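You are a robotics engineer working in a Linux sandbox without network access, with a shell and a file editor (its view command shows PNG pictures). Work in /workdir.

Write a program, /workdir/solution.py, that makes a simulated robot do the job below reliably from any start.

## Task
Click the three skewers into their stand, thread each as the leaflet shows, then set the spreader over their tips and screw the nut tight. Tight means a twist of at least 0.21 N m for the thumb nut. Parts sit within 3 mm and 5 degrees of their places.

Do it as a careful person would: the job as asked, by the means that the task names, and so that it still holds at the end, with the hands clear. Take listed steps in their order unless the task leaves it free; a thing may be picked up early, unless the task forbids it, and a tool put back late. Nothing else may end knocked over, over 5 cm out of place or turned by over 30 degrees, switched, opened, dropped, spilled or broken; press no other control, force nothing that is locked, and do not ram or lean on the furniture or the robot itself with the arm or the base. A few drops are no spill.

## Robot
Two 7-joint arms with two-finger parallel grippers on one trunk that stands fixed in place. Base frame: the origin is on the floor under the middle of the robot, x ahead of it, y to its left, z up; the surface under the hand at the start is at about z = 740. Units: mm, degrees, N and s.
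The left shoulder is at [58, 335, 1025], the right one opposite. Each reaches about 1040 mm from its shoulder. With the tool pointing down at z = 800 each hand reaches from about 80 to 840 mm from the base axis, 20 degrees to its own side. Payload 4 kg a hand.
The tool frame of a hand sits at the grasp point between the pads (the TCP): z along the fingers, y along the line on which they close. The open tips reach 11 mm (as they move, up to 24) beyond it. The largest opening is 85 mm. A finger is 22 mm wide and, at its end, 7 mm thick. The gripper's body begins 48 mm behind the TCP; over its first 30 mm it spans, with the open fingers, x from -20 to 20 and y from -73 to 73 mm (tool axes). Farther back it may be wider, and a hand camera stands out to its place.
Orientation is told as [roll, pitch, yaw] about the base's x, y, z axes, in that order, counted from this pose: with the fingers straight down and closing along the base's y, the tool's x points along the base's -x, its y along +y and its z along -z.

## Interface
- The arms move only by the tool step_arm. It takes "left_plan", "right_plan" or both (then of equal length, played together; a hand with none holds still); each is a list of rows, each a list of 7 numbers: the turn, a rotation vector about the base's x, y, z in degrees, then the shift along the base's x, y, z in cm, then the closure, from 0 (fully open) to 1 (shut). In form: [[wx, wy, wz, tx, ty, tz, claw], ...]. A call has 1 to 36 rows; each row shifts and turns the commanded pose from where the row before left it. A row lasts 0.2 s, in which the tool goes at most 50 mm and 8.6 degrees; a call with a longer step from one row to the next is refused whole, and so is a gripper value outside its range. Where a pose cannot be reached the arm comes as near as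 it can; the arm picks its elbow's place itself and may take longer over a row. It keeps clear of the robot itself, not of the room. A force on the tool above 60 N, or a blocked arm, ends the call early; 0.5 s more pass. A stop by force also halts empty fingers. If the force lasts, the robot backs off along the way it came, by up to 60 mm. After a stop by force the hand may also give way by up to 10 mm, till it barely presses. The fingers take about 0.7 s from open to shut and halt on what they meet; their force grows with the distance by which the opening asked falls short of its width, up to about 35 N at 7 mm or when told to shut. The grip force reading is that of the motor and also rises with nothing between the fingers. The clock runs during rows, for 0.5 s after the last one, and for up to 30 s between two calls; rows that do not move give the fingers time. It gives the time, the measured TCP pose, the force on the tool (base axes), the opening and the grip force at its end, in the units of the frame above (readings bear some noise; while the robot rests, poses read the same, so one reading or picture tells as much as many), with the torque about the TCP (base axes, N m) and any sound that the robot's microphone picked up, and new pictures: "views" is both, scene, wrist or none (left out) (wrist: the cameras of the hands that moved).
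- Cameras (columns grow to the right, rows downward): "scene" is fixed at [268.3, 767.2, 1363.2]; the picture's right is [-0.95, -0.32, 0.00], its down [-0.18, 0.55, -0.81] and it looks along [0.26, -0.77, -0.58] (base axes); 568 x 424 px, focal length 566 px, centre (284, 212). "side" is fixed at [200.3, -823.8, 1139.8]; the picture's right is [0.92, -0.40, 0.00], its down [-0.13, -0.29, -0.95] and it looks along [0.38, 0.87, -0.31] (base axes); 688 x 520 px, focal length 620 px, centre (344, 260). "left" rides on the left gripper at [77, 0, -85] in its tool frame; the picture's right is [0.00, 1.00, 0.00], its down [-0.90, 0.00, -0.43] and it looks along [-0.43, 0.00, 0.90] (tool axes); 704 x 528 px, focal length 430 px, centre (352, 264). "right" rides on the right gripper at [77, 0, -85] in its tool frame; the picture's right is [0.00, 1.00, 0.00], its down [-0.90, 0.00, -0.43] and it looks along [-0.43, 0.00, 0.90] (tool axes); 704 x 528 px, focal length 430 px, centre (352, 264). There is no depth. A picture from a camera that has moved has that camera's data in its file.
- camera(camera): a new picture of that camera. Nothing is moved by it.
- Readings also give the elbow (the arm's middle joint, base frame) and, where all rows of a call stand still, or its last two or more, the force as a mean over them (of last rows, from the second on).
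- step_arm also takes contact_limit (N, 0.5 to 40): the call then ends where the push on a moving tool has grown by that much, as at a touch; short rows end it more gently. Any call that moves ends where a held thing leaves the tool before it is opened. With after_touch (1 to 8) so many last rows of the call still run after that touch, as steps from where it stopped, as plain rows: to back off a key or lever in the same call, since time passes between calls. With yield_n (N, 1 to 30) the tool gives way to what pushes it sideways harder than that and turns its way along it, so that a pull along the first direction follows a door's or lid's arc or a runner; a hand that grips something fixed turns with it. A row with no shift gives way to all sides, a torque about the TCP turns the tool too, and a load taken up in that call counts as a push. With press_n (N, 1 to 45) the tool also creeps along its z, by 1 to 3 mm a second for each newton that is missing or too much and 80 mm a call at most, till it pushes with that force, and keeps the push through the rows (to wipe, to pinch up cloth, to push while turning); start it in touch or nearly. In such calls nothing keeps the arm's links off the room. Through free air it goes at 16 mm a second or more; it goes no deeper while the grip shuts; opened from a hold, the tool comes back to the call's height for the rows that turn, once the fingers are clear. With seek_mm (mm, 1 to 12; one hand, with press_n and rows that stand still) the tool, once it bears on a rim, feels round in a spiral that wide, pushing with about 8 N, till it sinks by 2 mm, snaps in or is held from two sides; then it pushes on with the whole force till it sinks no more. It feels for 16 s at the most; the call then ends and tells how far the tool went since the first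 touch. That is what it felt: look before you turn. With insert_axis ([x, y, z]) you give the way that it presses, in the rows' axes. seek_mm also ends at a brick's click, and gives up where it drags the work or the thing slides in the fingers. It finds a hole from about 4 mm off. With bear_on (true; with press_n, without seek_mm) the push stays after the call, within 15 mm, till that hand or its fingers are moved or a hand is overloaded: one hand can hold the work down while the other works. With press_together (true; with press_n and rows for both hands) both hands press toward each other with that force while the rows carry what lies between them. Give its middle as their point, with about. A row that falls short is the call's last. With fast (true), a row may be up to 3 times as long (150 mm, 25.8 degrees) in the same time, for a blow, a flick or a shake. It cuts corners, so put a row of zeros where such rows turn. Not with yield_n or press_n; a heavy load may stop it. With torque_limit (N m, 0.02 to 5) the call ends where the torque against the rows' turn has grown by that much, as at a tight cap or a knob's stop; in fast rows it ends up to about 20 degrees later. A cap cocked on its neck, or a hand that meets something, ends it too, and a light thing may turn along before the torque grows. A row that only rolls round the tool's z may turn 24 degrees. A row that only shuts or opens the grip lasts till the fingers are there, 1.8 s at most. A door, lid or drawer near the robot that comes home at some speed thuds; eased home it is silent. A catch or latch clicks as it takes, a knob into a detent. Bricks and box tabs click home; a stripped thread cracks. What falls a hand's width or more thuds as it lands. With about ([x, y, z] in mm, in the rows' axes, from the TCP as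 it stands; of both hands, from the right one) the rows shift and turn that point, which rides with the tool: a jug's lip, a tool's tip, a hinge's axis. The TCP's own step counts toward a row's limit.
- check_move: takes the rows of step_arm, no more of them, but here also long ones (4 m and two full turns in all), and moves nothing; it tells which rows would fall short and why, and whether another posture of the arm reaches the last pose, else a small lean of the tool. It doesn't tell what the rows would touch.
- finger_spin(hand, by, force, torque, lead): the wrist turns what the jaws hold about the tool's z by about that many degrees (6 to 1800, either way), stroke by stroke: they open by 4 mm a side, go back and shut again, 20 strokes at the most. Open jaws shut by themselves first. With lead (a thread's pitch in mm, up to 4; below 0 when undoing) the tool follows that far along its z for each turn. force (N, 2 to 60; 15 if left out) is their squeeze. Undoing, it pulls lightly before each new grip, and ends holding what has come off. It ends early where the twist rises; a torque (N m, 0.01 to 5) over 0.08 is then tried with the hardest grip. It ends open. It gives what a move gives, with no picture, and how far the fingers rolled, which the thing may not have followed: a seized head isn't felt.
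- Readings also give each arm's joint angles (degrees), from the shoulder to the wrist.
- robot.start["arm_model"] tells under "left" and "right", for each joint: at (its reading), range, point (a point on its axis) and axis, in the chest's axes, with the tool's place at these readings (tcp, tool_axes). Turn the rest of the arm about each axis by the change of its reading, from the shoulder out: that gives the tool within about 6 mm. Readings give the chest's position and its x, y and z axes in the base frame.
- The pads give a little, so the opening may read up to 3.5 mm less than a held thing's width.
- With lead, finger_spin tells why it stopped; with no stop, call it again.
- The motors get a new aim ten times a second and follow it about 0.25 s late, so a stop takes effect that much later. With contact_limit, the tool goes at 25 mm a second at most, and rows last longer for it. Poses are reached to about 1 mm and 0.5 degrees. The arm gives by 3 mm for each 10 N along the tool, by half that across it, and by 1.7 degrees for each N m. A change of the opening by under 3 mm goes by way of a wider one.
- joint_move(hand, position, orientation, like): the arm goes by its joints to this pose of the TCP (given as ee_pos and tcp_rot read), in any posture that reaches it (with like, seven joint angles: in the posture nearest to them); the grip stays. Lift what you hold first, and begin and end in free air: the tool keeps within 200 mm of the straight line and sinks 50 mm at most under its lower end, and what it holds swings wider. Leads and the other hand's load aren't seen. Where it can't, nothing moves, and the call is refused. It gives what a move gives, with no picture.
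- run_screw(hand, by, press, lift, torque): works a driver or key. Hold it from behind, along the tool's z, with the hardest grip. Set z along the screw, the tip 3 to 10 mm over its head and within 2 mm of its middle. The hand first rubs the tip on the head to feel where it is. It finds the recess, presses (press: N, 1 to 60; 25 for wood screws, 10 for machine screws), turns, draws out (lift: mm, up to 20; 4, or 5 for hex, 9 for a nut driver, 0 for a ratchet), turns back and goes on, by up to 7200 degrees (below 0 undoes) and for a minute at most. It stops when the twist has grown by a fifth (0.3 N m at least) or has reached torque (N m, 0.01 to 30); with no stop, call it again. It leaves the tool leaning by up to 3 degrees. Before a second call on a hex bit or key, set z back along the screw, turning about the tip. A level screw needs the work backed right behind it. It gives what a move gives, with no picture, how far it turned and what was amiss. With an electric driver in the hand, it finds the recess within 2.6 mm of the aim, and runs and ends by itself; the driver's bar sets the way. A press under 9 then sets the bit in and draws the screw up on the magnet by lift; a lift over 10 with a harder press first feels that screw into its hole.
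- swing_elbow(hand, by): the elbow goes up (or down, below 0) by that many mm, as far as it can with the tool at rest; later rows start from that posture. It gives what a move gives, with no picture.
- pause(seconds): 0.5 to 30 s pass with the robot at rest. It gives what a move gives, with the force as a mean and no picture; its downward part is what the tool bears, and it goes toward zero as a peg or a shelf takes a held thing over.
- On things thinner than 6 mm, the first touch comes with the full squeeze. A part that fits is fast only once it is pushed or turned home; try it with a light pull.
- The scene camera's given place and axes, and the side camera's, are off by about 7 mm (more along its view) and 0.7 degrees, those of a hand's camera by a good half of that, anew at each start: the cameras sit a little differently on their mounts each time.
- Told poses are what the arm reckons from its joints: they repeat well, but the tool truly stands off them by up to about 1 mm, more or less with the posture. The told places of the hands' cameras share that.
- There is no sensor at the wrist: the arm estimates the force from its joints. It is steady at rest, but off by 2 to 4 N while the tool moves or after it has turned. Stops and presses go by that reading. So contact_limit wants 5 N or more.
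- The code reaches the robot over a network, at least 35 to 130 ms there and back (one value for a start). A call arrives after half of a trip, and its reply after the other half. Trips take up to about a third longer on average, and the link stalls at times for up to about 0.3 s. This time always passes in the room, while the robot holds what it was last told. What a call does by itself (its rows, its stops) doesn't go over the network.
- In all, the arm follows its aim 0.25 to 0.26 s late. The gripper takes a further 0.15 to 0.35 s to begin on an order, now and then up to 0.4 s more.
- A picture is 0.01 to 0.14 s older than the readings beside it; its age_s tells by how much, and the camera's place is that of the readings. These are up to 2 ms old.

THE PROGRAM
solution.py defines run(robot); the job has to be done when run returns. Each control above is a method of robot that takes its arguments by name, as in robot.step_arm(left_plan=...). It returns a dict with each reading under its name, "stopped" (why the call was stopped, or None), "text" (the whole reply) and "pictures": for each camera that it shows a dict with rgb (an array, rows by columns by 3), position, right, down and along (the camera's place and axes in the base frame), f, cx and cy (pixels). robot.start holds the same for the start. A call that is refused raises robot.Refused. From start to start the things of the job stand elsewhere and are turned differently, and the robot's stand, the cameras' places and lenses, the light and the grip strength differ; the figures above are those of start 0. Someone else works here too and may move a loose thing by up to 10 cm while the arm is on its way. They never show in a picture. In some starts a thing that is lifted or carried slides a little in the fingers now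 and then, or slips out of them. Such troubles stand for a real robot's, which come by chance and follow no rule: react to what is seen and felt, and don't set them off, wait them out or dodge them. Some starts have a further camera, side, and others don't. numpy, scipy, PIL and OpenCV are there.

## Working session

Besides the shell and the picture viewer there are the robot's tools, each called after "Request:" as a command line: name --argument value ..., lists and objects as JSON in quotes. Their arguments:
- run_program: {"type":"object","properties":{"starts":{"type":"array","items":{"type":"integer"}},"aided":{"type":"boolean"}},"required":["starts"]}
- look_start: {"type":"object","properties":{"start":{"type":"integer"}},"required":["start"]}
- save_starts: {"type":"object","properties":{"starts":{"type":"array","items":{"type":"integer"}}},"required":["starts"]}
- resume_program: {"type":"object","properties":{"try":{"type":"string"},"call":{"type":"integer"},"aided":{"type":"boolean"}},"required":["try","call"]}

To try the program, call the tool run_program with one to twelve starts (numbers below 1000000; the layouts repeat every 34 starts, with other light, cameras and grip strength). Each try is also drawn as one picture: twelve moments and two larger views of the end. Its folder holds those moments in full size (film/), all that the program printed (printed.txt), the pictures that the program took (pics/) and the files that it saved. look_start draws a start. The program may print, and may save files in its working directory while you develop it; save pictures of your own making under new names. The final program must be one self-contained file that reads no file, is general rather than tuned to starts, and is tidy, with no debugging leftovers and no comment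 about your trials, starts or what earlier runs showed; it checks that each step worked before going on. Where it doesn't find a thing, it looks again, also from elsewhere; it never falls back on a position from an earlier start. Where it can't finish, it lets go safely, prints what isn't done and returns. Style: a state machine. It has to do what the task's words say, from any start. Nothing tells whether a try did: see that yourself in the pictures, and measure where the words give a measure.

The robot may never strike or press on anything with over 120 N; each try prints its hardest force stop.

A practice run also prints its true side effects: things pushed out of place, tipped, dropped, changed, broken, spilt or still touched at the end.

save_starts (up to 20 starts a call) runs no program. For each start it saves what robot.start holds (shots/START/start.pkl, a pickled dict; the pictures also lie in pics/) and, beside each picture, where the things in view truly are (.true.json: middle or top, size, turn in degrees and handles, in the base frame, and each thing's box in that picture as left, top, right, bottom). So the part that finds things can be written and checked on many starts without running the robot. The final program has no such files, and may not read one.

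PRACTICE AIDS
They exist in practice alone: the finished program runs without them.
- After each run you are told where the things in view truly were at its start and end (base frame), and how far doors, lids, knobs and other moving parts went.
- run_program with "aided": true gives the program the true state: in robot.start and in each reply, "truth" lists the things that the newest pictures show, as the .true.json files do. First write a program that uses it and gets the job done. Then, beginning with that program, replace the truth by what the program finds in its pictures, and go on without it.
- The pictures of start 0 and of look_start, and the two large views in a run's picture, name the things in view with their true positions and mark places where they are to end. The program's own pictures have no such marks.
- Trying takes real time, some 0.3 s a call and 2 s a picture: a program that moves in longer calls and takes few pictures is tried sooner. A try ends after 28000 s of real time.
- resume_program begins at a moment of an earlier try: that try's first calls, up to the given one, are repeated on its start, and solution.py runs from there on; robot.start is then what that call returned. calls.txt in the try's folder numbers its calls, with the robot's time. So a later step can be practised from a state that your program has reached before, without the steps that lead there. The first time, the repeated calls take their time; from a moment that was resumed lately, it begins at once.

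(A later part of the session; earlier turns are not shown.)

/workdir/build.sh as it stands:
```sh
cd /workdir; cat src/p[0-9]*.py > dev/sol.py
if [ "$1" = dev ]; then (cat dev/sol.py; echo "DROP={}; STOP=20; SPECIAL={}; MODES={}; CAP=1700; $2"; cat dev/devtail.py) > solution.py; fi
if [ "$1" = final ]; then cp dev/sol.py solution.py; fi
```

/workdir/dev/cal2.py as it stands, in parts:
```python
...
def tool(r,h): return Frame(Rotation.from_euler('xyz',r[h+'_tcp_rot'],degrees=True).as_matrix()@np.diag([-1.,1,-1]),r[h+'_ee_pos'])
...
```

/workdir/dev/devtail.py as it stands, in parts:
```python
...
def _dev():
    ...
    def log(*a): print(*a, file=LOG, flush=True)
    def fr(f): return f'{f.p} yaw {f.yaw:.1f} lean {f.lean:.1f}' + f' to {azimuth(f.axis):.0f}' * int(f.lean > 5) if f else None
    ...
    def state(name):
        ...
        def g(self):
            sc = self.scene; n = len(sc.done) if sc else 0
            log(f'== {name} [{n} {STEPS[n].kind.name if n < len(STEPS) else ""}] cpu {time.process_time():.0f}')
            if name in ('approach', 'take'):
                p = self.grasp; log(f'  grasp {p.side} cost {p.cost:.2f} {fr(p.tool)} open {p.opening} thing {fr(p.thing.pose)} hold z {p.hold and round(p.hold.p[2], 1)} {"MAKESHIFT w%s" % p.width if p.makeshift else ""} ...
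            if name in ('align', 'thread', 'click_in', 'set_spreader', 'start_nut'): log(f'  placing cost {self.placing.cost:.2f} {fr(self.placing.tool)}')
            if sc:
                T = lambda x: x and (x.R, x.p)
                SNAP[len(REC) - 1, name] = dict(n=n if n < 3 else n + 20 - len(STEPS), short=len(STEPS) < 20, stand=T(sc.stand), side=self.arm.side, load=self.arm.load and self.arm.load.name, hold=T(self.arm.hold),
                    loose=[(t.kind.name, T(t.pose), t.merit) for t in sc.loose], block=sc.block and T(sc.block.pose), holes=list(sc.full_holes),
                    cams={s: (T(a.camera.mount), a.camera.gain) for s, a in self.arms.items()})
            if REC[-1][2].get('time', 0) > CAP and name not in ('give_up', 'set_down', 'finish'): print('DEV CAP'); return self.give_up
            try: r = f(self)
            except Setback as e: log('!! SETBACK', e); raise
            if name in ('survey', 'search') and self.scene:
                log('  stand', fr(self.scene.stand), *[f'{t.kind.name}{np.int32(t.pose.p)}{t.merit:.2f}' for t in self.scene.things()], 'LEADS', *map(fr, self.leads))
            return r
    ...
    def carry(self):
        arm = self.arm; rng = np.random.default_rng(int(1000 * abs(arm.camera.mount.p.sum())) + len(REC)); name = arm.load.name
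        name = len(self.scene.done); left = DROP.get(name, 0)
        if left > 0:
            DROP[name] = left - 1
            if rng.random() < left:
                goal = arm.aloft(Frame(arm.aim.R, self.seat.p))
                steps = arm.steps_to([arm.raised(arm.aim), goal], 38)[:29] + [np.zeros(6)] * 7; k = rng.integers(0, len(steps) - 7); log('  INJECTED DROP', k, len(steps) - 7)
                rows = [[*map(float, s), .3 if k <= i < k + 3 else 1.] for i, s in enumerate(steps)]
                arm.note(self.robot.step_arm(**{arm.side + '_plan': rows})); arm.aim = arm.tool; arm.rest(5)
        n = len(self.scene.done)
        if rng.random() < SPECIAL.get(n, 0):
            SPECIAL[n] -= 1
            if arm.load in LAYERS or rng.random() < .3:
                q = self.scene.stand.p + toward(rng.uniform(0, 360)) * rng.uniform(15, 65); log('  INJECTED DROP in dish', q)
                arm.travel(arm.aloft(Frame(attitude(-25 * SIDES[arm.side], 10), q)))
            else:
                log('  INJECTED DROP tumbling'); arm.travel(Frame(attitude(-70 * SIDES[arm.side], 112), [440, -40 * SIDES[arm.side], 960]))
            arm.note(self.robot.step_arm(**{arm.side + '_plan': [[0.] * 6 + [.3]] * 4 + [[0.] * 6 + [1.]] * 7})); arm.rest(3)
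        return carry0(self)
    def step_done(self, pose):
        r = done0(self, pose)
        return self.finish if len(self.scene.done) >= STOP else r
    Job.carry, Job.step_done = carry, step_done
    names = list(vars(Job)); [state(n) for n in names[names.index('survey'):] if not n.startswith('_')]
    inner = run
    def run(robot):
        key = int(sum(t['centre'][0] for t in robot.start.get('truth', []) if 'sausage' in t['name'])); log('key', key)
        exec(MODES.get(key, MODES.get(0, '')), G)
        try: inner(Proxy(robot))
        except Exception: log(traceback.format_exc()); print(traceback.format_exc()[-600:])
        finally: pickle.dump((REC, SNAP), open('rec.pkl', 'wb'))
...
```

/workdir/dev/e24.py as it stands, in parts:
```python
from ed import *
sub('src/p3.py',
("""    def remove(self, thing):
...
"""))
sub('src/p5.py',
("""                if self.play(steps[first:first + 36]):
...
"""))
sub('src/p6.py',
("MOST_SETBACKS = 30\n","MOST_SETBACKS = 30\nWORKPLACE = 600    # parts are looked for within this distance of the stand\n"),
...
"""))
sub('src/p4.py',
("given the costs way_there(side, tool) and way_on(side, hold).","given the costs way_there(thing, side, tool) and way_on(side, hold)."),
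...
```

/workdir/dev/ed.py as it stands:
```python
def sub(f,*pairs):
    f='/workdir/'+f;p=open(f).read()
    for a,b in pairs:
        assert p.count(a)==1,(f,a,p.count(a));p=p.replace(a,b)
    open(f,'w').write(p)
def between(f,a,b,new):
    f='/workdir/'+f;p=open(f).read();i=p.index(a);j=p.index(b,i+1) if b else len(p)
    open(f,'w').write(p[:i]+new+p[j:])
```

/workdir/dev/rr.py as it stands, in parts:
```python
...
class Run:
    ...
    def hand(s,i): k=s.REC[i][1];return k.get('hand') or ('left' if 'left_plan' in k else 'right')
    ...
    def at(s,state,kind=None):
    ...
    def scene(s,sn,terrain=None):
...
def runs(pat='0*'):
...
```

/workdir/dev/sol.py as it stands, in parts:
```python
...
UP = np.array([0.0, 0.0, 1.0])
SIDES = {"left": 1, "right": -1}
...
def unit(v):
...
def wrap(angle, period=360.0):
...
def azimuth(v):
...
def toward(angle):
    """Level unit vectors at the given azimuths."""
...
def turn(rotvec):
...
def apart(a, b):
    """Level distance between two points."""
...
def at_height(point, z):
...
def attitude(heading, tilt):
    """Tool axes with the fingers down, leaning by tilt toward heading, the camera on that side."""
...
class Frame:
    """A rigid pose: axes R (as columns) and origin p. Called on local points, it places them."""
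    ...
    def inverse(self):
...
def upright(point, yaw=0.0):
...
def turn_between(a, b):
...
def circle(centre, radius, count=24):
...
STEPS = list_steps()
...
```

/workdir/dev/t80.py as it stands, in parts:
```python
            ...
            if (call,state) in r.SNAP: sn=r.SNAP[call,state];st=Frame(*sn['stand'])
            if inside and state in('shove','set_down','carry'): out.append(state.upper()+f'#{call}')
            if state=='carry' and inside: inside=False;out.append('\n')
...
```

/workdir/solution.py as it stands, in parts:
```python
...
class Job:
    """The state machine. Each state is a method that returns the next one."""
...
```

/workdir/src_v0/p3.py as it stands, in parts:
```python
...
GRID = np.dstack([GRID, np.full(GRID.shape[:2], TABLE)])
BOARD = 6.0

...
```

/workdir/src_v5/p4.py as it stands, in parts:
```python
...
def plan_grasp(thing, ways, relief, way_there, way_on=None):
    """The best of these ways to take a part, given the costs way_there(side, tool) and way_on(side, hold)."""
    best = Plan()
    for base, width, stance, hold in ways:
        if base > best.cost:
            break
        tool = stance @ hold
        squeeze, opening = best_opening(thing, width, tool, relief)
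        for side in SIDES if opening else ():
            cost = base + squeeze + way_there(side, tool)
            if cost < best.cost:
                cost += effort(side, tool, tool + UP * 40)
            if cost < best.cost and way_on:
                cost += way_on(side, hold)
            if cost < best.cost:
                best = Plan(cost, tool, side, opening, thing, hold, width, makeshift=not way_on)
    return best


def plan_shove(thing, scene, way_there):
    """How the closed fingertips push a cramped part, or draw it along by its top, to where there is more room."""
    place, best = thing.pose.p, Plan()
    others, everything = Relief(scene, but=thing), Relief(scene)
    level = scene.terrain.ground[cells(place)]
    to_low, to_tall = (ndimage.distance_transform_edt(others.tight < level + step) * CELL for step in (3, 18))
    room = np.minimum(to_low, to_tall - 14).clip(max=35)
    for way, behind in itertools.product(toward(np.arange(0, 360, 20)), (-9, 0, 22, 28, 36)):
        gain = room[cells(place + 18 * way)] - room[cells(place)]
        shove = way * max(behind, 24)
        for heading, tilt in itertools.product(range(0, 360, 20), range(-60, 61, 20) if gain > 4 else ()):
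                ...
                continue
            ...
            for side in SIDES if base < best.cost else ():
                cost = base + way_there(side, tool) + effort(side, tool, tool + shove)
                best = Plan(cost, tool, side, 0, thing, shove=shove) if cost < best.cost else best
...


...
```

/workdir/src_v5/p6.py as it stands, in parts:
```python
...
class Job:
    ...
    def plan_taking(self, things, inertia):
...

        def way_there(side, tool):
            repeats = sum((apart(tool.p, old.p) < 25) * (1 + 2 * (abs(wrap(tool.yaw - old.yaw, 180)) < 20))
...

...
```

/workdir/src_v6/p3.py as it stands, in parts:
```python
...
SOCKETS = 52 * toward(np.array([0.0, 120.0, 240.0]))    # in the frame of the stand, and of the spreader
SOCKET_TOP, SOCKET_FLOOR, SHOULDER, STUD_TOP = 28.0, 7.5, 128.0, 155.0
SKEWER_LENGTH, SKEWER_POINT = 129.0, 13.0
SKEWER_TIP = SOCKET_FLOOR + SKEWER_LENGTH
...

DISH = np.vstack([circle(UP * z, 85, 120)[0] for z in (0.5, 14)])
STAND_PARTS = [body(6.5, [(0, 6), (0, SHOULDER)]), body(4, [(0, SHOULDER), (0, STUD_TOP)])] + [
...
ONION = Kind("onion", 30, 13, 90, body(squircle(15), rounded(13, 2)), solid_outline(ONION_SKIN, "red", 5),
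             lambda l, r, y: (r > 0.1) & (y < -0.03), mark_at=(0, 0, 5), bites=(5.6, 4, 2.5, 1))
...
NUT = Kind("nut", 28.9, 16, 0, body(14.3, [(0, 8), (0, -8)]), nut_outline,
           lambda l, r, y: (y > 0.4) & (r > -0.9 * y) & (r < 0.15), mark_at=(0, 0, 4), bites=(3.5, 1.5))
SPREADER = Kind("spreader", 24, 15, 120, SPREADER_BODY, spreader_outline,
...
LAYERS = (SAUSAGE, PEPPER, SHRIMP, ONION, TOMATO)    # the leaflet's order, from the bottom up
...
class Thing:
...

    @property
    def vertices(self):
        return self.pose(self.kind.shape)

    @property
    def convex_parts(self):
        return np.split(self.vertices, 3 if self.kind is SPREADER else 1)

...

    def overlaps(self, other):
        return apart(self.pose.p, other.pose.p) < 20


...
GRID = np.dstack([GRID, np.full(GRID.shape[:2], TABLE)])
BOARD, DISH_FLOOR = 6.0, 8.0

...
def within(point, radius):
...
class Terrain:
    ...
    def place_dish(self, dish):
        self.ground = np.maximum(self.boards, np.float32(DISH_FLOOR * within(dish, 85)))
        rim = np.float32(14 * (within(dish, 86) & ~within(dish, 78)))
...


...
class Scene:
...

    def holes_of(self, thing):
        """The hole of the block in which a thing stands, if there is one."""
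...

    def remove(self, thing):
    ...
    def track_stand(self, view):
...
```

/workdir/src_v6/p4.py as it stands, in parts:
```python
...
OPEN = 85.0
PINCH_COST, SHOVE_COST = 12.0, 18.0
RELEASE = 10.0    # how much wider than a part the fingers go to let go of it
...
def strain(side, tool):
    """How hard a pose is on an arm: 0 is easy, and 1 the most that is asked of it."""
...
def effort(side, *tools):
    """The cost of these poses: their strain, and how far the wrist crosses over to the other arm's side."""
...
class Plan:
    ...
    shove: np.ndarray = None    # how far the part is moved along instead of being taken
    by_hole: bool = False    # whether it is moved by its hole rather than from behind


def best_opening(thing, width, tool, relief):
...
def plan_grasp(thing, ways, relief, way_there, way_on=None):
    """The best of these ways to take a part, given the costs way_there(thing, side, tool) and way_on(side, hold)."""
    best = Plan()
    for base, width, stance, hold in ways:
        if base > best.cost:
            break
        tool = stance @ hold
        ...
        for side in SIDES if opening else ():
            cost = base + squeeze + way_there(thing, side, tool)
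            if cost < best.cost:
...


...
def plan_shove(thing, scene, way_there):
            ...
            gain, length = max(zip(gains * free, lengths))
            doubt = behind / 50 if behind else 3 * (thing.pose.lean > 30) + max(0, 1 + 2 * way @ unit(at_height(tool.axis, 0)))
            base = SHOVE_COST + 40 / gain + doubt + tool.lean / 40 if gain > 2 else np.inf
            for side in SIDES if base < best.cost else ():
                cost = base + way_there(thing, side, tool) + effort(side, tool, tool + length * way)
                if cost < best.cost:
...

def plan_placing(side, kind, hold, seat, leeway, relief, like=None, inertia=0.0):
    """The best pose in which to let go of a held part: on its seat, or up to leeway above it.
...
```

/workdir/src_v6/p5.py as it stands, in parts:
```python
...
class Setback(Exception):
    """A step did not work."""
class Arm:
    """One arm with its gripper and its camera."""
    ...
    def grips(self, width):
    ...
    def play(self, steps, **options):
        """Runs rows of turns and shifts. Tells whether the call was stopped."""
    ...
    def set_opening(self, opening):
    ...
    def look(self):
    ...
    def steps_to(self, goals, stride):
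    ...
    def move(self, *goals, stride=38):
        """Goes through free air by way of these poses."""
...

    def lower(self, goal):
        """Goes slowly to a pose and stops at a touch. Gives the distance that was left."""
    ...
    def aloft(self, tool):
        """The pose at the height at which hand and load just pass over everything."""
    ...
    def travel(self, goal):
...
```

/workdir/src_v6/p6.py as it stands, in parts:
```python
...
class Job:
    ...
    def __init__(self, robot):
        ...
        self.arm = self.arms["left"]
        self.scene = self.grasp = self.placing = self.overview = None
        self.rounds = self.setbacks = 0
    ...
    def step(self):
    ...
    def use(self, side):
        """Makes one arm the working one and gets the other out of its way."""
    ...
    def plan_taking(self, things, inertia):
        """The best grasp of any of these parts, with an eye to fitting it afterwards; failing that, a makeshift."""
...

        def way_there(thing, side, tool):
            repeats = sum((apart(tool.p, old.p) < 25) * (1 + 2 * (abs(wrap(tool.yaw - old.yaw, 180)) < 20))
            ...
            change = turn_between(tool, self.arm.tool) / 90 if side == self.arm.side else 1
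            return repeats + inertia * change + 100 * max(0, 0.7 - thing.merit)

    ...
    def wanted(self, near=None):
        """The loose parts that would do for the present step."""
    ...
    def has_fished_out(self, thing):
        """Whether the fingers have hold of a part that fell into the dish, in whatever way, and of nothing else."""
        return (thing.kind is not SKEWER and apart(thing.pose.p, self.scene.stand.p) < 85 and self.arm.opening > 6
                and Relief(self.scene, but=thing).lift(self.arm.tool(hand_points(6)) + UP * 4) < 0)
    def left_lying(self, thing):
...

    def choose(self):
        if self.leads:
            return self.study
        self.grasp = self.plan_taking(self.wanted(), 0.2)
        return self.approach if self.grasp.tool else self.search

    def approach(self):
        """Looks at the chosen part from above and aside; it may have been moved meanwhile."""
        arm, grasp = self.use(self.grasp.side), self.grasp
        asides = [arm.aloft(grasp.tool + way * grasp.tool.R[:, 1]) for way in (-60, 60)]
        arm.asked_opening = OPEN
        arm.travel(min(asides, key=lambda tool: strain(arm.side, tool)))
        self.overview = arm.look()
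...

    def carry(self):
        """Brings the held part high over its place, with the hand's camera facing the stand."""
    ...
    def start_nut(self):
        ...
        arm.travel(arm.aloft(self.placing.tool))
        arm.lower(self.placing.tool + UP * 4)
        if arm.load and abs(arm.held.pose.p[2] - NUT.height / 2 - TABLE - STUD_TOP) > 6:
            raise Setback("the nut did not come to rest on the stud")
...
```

```bash
cd /workdir/dev; cat > t82.py <<'EOF'
from rr import *
for r in runs(sys.argv[1]):
    for i,sn in r.at('shove'):
        st=Frame(*sn['stand']);kind=STEPS[sn['n']].kind;k=r.REC[i+1][1];h=r.hand(i+1)
        def true(ks): return [t for j in ks for t in r.REC[j][2].get('truth') or [] if kind.name in t['name'] and apart(t['centre'],st.p)<85 and t['centre'][2]<772]
        a=true(range(i));b=true(range(i+1,len(r.REC)))
        if not a or not b: continue
        d=10*np.sum(k[h+'_plan'],0)[3:6];m=np.array(b[0]['centre'])-a[-1]['centre']
        print(f"{kind.name[:3]}{'H' if 'press_n' in k else 'B'} l{a[-1]['tilt']} {np.linalg.norm(d):.0f}>{m@unit(d):.0f}{'!' if r.REC[i+1][2]['stopped'] else ''}",end=' | ')
EOF
python t82.py 016
```

```text
sauH l0 31>14 | sauH l0 31>21 | pepB l132 22>6 | pepB l180 31>17 | pepB l180 31>19 | pepB l180 31>8! | pepB l180 25>14 | pepB l180 10>0 | pepB l180 10>0 | pepH l180 25>22 | pepH l180 28>20 | shrH l0 28>20 | oniB l77 19>9 | oniB l77 25>31 | oniB l90 7>0 | shrB l54 7>0 | shrB l54 7>0 | shrB l54 7>0 | pepH l180 31>25 | shrH l175 25>12 | oniB l0 31>12! | oniB l0 16>4 | oniB l0 25>10 | oniB l0 13>0 | oniB l0 13>2 | oniB l0 13>2 | oniB l0 10>0 | pepB l0 16>10 | pepH l0 31>28 | shrH l175 31>24 | shrH l175 13>4 | sauH l180 31>14 | sauH l180 31>13 | sauH l180 31>14 | sauH l180 31>21 | shrB l118 10>0 | shrB l122 28>2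 | shrB l175 10>0 | shrH l175 10>2 | shrB l173 7>0 | shrB l173 10>0 | shrB l175 10>0 | shrH l175 31>0 | sauH l180 31>11 | sauH l180 31>1 | sauH l180 31>16 | sauH l180 31>-1 | sauH l180 22>9 | sauH l180 31>16 | sauH l180 31>17 | pepB l44 31>6! | pepB l36 22>0 | pepB l36 10>1 | pepB l0 31>7! | pepB l0 13>1 | pepB l0 22>3! | pepB l0 13>4 | pepB l0 19>4 | pepB l0 19>1! | pepB l0 10>1 | pepB l0 19>1! | pepB l0 7>0 | pepB l0 16>0 | pepB l0 19>1! | 
```

```bash
cd /workdir/dev; cat > e25.py <<'EOF'
from ed import *
sub('src/p3.py',("mark_at=(0, 0, 4), bites=(3.5, 1.5))","mark_at=(0, 0, 4), bites=(6.5, 5, 3.5, 1.5))"),
("    def holes_of(self, thing):","""    def in_dish(self, thing):
        return apart(thing.pose.p, self.stand.p) < DISH_RADIUS

    def holes_of(self, thing):"""),
("DISH = np.vstack([circle(UP * z, 85, 120)[0]","DISH = np.vstack([circle(UP * z, DISH_RADIUS, 120)[0]"),
("BOARD, DISH_FLOOR = 6.0, 8.0","BOARD = 6.0"),
("SKEWER_LENGTH, SKEWER_POINT = 129.0","DISH_RADIUS, DISH_FLOOR = 85.0, 8.0\nSKEWER_LENGTH, SKEWER_POINT = 129.0"),
("DISH_FLOOR * within(dish, 85)","DISH_FLOOR * within(dish, DISH_RADIUS)"))
sub('src/p4.py',
("def plan_placing(",'''def plan_tipping(thing, stand):
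    """How a hand holds the stand by its post and tips it on its rim, so that a part slides out between two sockets.

    Gives the side, the hand's way in the stand's frame and where the part will lie, or None if nothing is gained.
    The pads bear the stand's weight only across their faces, so a stand that faces the wrong way is turned first.
    """
    place, options = at_height(stand.inverse()(thing.pose.p), 0), []
    goal = min(-1.25 * SOCKETS, key=lambda gap: apart(gap, place))
    for side, stray, spin, roll in itertools.product(SIDES, (0, -10, 10), range(-90, 91, 15), (-90, 90)):
        downhill = azimuth(goal - place) + stray
        grip, rim = Frame(attitude(downhill + roll, 0), UP * (SHOULDER - 6)), DISH_RADIUS * toward(downhill + spin)
        turned = upright(np.zeros(3), spin) @ grip
        way = [grip] + [grip + UP * 10, turned + UP * 10] * (spin != 0) + [
            Frame(turn(unit(np.cross(UP, rim)) * slope), rim - UP) @ (turned + -rim) for slope in range(0, 43, 3)]
        cost = effort(side, *(stand @ tool for tool in (grip, turned, way[-1]))) + abs(spin) ** 0.5 / 4 + abs(stray) / 20
        options.append((cost, side, way, stand(goal)))
    cost, *plan = min(options, key=lambda option: option[0])
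    return plan if cost < np.inf and apart(goal, place) > 15 else None


def plan_placing('''))
sub('src/p6.py',
("apart(thing.pose.p, self.scene.stand.p) < 85 and self.arm.opening > 6","self.scene.in_dish(thing) and self.arm.opening > 6"),
("""        self.grasp = self.plan_taking(self.wanted(), 0.2)
""","""        self.grasp = self.plan_taking(self.wanted(), 0.2)
        if self.step.kind in LAYERS and self.grasp.cost > SHOVE_COST + 10 * self.visits[self.tip] and self.visits[self.tip] < 4:
            for thing in filter(self.scene.in_dish, sorted(self.wanted(), key=lambda thing: -thing.merit)[:1]):
                self.tipping = thing, plan_tipping(thing, self.scene.stand)
                if self.tipping[1]:
                    return self.tip
"""),
("self.scene = self.grasp = self.placing = self.overview = None","self.scene = self.grasp = self.placing = self.tipping = self.overview = None"),
("    def carry(self):",'''    def tip(self):
        """Tips the stand a little, so that a part that fell into its dish slides out from under the others."""
        scene, (thing, (side, way, goal)) = self.scene, self.tipping
        arm = self.use(side)
        arm.asked_opening = POST_WIDTH + 20
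        arm.travel(arm.aloft(scene.stand @ way[0]) + UP * 30)
        if not scene.track_stand(arm.look()):
            raise Setback("the stand is not in sight")
        way = [scene.stand @ tool for tool in way]
        arm.move(arm.aloft(way[0]))
        if arm.lower(way[0]) > 4:
            raise Setback("the fingers met something above the post")
        arm.set_opening(0)
        if not arm.grips(POST_WIDTH):
            raise Setback("the fingers did not get hold of the post")
        arm.there_and_back(way)
        arm.set_opening(POST_WIDTH + 20)
        arm.move(arm.aloft(arm.aim) + UP * 30)
        scene.track_stand(arm.look())
        scene.remove(thing)
        return self.left_lying(Thing(thing.kind, Frame(thing.pose.R, at_height(goal, thing.pose.p[2]))))

    def carry(self):'''),
("arm.lower(self.placing.tool + UP * 4)\n","arm.lower(self.placing.tool + UP * 2)\n"))
sub('src/p5.py',
("    def lower(self, goal):",'''    def there_and_back(self, way):
        """Follows these poses as far as it gets, and retraces them."""
        self.play(self.steps_to(way, 8)[:33] + [np.zeros(6)] * 3)
        reached = np.argmin([turn_between(pose, self.tool) + np.linalg.norm(pose.p - self.tool.p) for pose in way])
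        self.move(*way[reached::-1], stride=8)

    def lower(self, goal):'''))
EOF
python e25.py; cd ..; sh build.sh; cd dev; cat > t83.py <<'EOF'
from rr import *
for x,y,yaw in((581,50,0),(641,100,0),(631,-100,0),(545,0,-30),(700,0,0)):
  st=upright([x,y,740],yaw)
  for r_,a in((24,10),(24,-10),(30,60),(30,90),(24,115),(24,130),(30,180),(68,20),(68,100),(68,140),(25,-100)):
    t0=time.time();p=plan_tipping(Thing(ONION,upright(st(r_*toward(a)))),st)
    if not p: print(r_,a,'none',end=' | ');continue
    side,way,g=p;arm=Arm.__new__(Arm);arm.side=side;arm.aim=st@way[0];arm.joints=[0]*7
    print(f'r{r_}a{a} {side[0]} spin{wrap(way[-15].yaw-way[0].yaw):.0f} d{azimuth(-(st@way[-1]).axis):.0f} s{max(strain(side,st@w) for w in way):.1f} n{len(arm.steps_to([st@w for w in way],8))}',end=' | ')
  print(time.time()-t0)
EOF
python t83.py
```

```text
r24a10 l spin0 d80 s0.0 n15 | r24a-10 r spin0 d-80 s0.3 n15 | r30a60 l spin0 d70 s0.0 n15 | r30a90 l spin30 d69 s0.0 n22 | r24a115 l spin30 d69 s0.0 n22 | r24a130 l spin0 d-160 s0.2 n15 | r30a180 r spin0 d-180 s0.4 n15 | r68a20 r spin0 d144 s0.3 n15 | r68a100 r spin-60 d-74 s0.3 n26 | r68a140 r spin0 d-106 s0.4 n15 | r25a-100 r spin-30 d-71 s0.3 n22 | 0.24579930305480957
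r24a10 l spin0 d80 s0.1 n15 | r24a-10 l spin-45 d-125 s0.1 n24 | r30a60 l spin15 d75 s0.4 n20 | r30a90 l spin45 d84 s0.1 n24 | r24a115 l spin45 d84 s0.1 n24 | r24a130 l spin0 d-160 s0.3 n15 | r30a180 l spin0 d-170 s0.5 n15 | r68a20 l spin0 d124 s0.4 n15 | r68a100 l spin90 d76 s0.4 n30 | r68a140 l spin-15 d-121 s0.2 n20 | r25a-100 l spin-90 d-131 s0.3 n30 | 0.2998676300048828
r24a10 r spin45 d125 s0.0 n24 | r24a-10 r spin0 d-80 s0.0 n15 | r30a60 r spin60 d120 s0.2 n26 | r30a90 r spin90 d129 s0.3 n30 | r24a115 r spin90 d129 s0.3 n30 | r24a130 r spin-30 d170 s0.5 n22 | r30a180 r spin0 d170 s0.5 n15 | r68a20 r spin0 d134 s0.0 n15 | r68a100 r spin-75 d-89 s0.1 n28 | r68a140 r spin0 d-106 s0.1 n15 | r25a-100 r spin-45 d-86 s0.0 n24 | 0.3203916549682617
r24a10 l spin0 d60 s0.1 n15 | r24a-10 r spin0 d-110 s0.5 n15 | r30a60 l spin30 d60 s0.1 n22 | r30a90 l spin60 d69 s0.1 n26 | r24a115 l spin60 d69 s0.1 n26 | r24a130 r spin0 d170 s0.3 n15 | r30a180 r spin0 d150 s0.0 n15 | r68a20 l spin0 d104 s0.3 n15 | r68a100 r spin-15 d-59 s0.2 n20 | r68a140 l spin0 d-136 s0.0 n15 | r25a-100 r spin0 d-71 s0.0 n15 | 0.22725558280944824
24 10 none | 24 -10 none | 30 60 none | 30 90 none | 24 115 none | 24 130 none | 30 180 none | 68 20 none | 68 100 none | 68 140 none | 25 -100 none | 0.18640899658203125
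```

```bash
cd /workdir/dev; cat > t84.py <<'EOF'
from rr import *
N=0
for pat in ('009','012','013','014','015','016'):
  for r in runs(pat):
    last=None;N+=1
    for k,(nm,kw,rep) in enumerate(r.REC):
        for t in rep.get('truth') or []:
            if 'stand' in t['name']:
                if last and apart(t['centre'],last[1])>5: print(r.name,last[0],k,last[1][:2],t['centre'][:2],t['yaw'],[(n,sn['n']) for (i,n),sn in r.SNAP.items() if last[0]-2<=i<k])
                last=k,t['centre']
print(N)
EOF
python t84.py | cut -c1-250
```

```text
239 17 18 [631.0, 50.0] [658.0, 37.0] -90.0 [('choose', 0), ('approach', 0)]
304 18 19 [585.0, 96.0] [555.0, 98.0] -90.0 [('choose', 0), ('approach', 0)]
277 18 19 [641.0, 50.0] [671.0, 49.0] -95.0 [('choose', 0), ('approach', 0)]
279 19 20 [581.0, 50.0] [552.0, 41.0] -91.0 [('choose', 0), ('approach', 0)]
283 165 166 [581.0, 0.0] [571.0, -2.0] -84.0 [('take', 5), ('shove', 5)]
283 200 201 [571.0, -2.0] [562.0, -8.0] -77.0 [('take', 5), ('shove', 5)]
283 236 237 [562.0, -8.0] [554.0, -14.0] -71.0 [('take', 5), ('shove', 5)]
284 261 262 [584.0, -2.0] [592.0, -8.0] -88.0 [('take', 11)]
286 430 431 [575.0, -4.0] [572.0, -9.0] -85.0 [('shove', 14)]
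286 468 469 [572.0, -9.0] [564.0, -14.0] -79.0 [('take', 14), ('shove', 14)]
327 16 17 [631.0, 50.0] [602.0, 41.0] -90.0 [('choose', 0), ('approach', 0)]
362 17 18 [631.0, 50.0] [661.0, 45.0] -90.0 [('choose', 0), ('approach', 0)]
62
```

```bash
cd /workdir/dev; cat > e26.py <<'EOF'
from ed import *
sub('src/p3.py',("DISH_RADIUS, DISH_FLOOR = 85.0, 8.0","DISH_RADIUS, DISH_FLOOR, POST_WIDTH = 85.0, 8.0, 13.0"),
("    def overlaps(self, other):",'''    @property
    def doubt(self):
        """The cost of going for a part that was not seen clearly."""
        return 100 * max(0, 0.7 - self.merit)

    def overlaps(self, other):'''))
between('src/p4.py','def plan_tipping(','def plan_placing(','''def plan_tipping(thing, stand, base):
    """How a hand holds the stand by its post and tips it on its rim, so that a part slides out between two sockets.

    A stand that faces the wrong way for that is lifted and turned first.
    """
    place, best = at_height(stand.inverse()(thing.pose.p), 0), Plan()
    slide = min(-1.25 * SOCKETS - place, key=np.linalg.norm)
    for side, stray, spin, roll in itertools.product(SIDES, (0, -10, 10), range(-90, 91, 15), (-90, 90)):
        downhill = azimuth(slide) + stray
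        grip, rim = Frame(attitude(downhill + roll, 0), UP * (SHOULDER - 6)), DISH_RADIUS * toward(downhill + spin)
        turned = upright(np.zeros(3), spin) @ grip
        way = [grip] + [grip + UP * 10, turned + UP * 10] * (spin != 0) + [
            Frame(turn(unit(np.cross(UP, rim)) * slope), rim - UP) @ (turned + -rim) for slope in range(0, 43, 3)]
        cost = base + effort(side, stand @ grip, stand @ turned, stand @ way[-1]) + abs(spin) ** 0.5 / 4 + abs(stray) / 20
        if cost < best.cost and np.linalg.norm(slide) > 15:
            best = Plan(cost, side=side, opening=POST_WIDTH + 20, thing=thing, shove=stand.R @ slide, tipping=way)
    return best


''')
sub('src/p4.py',("""rather than from behind
""","""rather than from behind
    tipping: list = None    # the hand's poses, in the stand's frame, if it is moved by tipping the stand
"""),
("PINCH_COST, SHOVE_COST = 12.0, 18.0","PINCH_COST, TIPPING_COST, SHOVE_COST = 12.0, 15.0, 18.0"),
("given the costs way_there(thing, side, tool) and","given the costs way_there(side, tool) and"),
("cost = base + squeeze + way_there(thing, side, tool)","cost = base + thing.doubt + squeeze + way_there(side, tool)"),
("        if base > best.cost:\n            break","        if base + thing.doubt > best.cost:\n            break"),
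("cost = base + way_there(thing, side, tool) + effort","cost = base + way_there(side, tool) + effort"),
("            doubt = behind / 50","            risk = behind / 50"),
("SHOVE_COST + 40 / gain + doubt + tool","SHOVE_COST + thing.doubt + 40 / gain + risk + tool"))
sub('src/p6.py',("def way_there(thing, side, tool):","def way_there(side, tool):"),(" + 100 * max(0, 0.7 - thing.merit)",""))
between('src/p6.py','    def choose(self):','    def approach(self):','''    def choose(self):
        """Picks the part to fetch next, and the means."""
        if self.leads:
            return self.study
        plans, tippings = [self.plan_taking(self.wanted(), 0.2)], self.visits[self.tip]
        if self.step.kind in LAYERS and tippings < 4:
            plans += [plan_tipping(thing, self.scene.stand, TIPPING_COST + thing.doubt + 8 * tippings)
                      for thing in self.wanted() if self.scene.in_dish(thing)]
        self.grasp = min(plans, key=lambda plan: plan.cost)
        return self.tip if self.grasp.tipping else self.approach if self.grasp.tool else self.search

''')
between('src/p6.py','    def tip(self):','    def carry(self):','''    def tip(self):
        """Tips the stand a little, so that a part that fell into its dish slides out from under the others."""
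        scene, plan = self.scene, self.grasp
        arm = self.use(plan.side)
        arm.asked_opening = plan.opening
        arm.travel(scene.stand @ plan.tipping[0] + UP * 100)
        if not scene.track_stand(arm.look()):
            raise Setback("the stand is not in sight")
        way = [scene.stand @ tool for tool in plan.tipping]
        arm.move(arm.aloft(way[0]))
        if arm.lower(way[0]) > 4:
            raise Setback("the fingers met something above the post")
        arm.set_opening(0)
        if not arm.grips(POST_WIDTH):
            raise Setback("the fingers did not get hold of the post")
        arm.there_and_back(way)
        arm.set_opening(plan.opening)
        arm.move(way[0] + UP * 100)
        scene.track_stand(arm.look())
        scene.remove(plan.thing)
        return self.left_lying(Thing(plan.thing.kind, plan.thing.pose + plan.shove))

''')
sub('dev/devtail.py',("            if name in ('align', 'thread'","""            if name == 'tip':
                p = self.grasp; log(f'  tipping {p.side} cost {p.cost:.1f} spin {wrap(p.tipping[-15].yaw - p.tipping[0].yaw):.0f} thing {fr(p.thing.pose)} {p.shove}')
            if name in ('align', 'thread'"""),
("rng.uniform(15, 65)","rng.uniform(*RANGE)"))
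sub('build.sh',("CAP=1700;","CAP=1700; RANGE=(15,65);"))
sub('dev/t80.py',("if inside and state in('shove','set_down','carry')","if state=='tip' or inside and state in('shove','set_down','carry')"))
EOF
python e26.py; cd ..; sh build.sh dev "SPECIAL={3:1,4:1,5:1}; STOP=6; CAP=800; RANGE=(12,40); MODES={0:'del STEPS[6:]', 1295:'pass'}"; grep -n "there_and_back" -A6 src/p5.py
```

```text
102:    def there_and_back(self, way):
103-        """Follows these poses as far as it gets, and retraces them."""
104-        self.play(self.steps_to(way, 8)[:33] + [np.zeros(6)] * 3)
105-        reached = np.argmin([turn_between(pose, self.tool) + np.linalg.norm(pose.p - self.tool.p) for pose in way])
106-        self.move(*way[reached::-1], stride=8)
107-
108-    def lower(self, goal):
```

```bash
cd /workdir/dev; cat > e27.py <<'EOF'
from ed import *
sub('dev/devtail.py',("            SPECIAL[n] -= 1\n","            SPECIAL[n] -= 1\n            if FORCE and not BLACK: BLACK.extend(self.wanted())\n"),
("        r = done0(self, pose)\n","        r = done0(self, pose); BLACK.clear()\n"),
("    Job.carry, Job.step_done = carry, step_done\n","""    Job.carry, Job.step_done = carry, step_done
    BLACK, wanted0 = [], Job.wanted
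    Job.wanted = lambda self, near=None: [t for t in wanted0(self, near) if not any(map(t.overlaps, BLACK))]
"""),
("        exec(MODES.get(key","        G['KEY'] = key; exec(MODES.get(key"))
sub('build.sh',("CAP=1700;","CAP=1700; FORCE=0;"))
EOF
python e27.py; cd ..; sh build.sh dev "SPECIAL={6:2}; FORCE=1; STOP=7; CAP=760; RANGE=(12,40); MODES={0:'k=LAYERS[1+int(np.argmin([abs(KEY-x) for x in (1295,1669,1542,1620,1569,1458,1704,1308,1323,1461,1384,1866)]))%4]; STEPS.insert(6, Step(k, upright(SOCKETS[0] + UP*(49 + k.height/2), -90), 0))'}"; sed -i 's/n=n if n < 3 else n + 20 - len(STEPS)/n=n if n < 3 or len(STEPS) > 20 and n < 6 else [s.kind for s in STEPS[7:]].index(STEPS[6].kind) + 6 if len(STEPS) > 20 else n + 20 - len(STEPS)/' solution.py dev/devtail.py; cd dev; python mock.py 17 | tail -2 | cut -c1-200
```

```text
The skewers are threaded, the spreader is on and the nut is tight.
17 cpu 35 time 584 calls 325 worst 1.00 [582.59  53.16 740.  ] -0.9246653005378676
```

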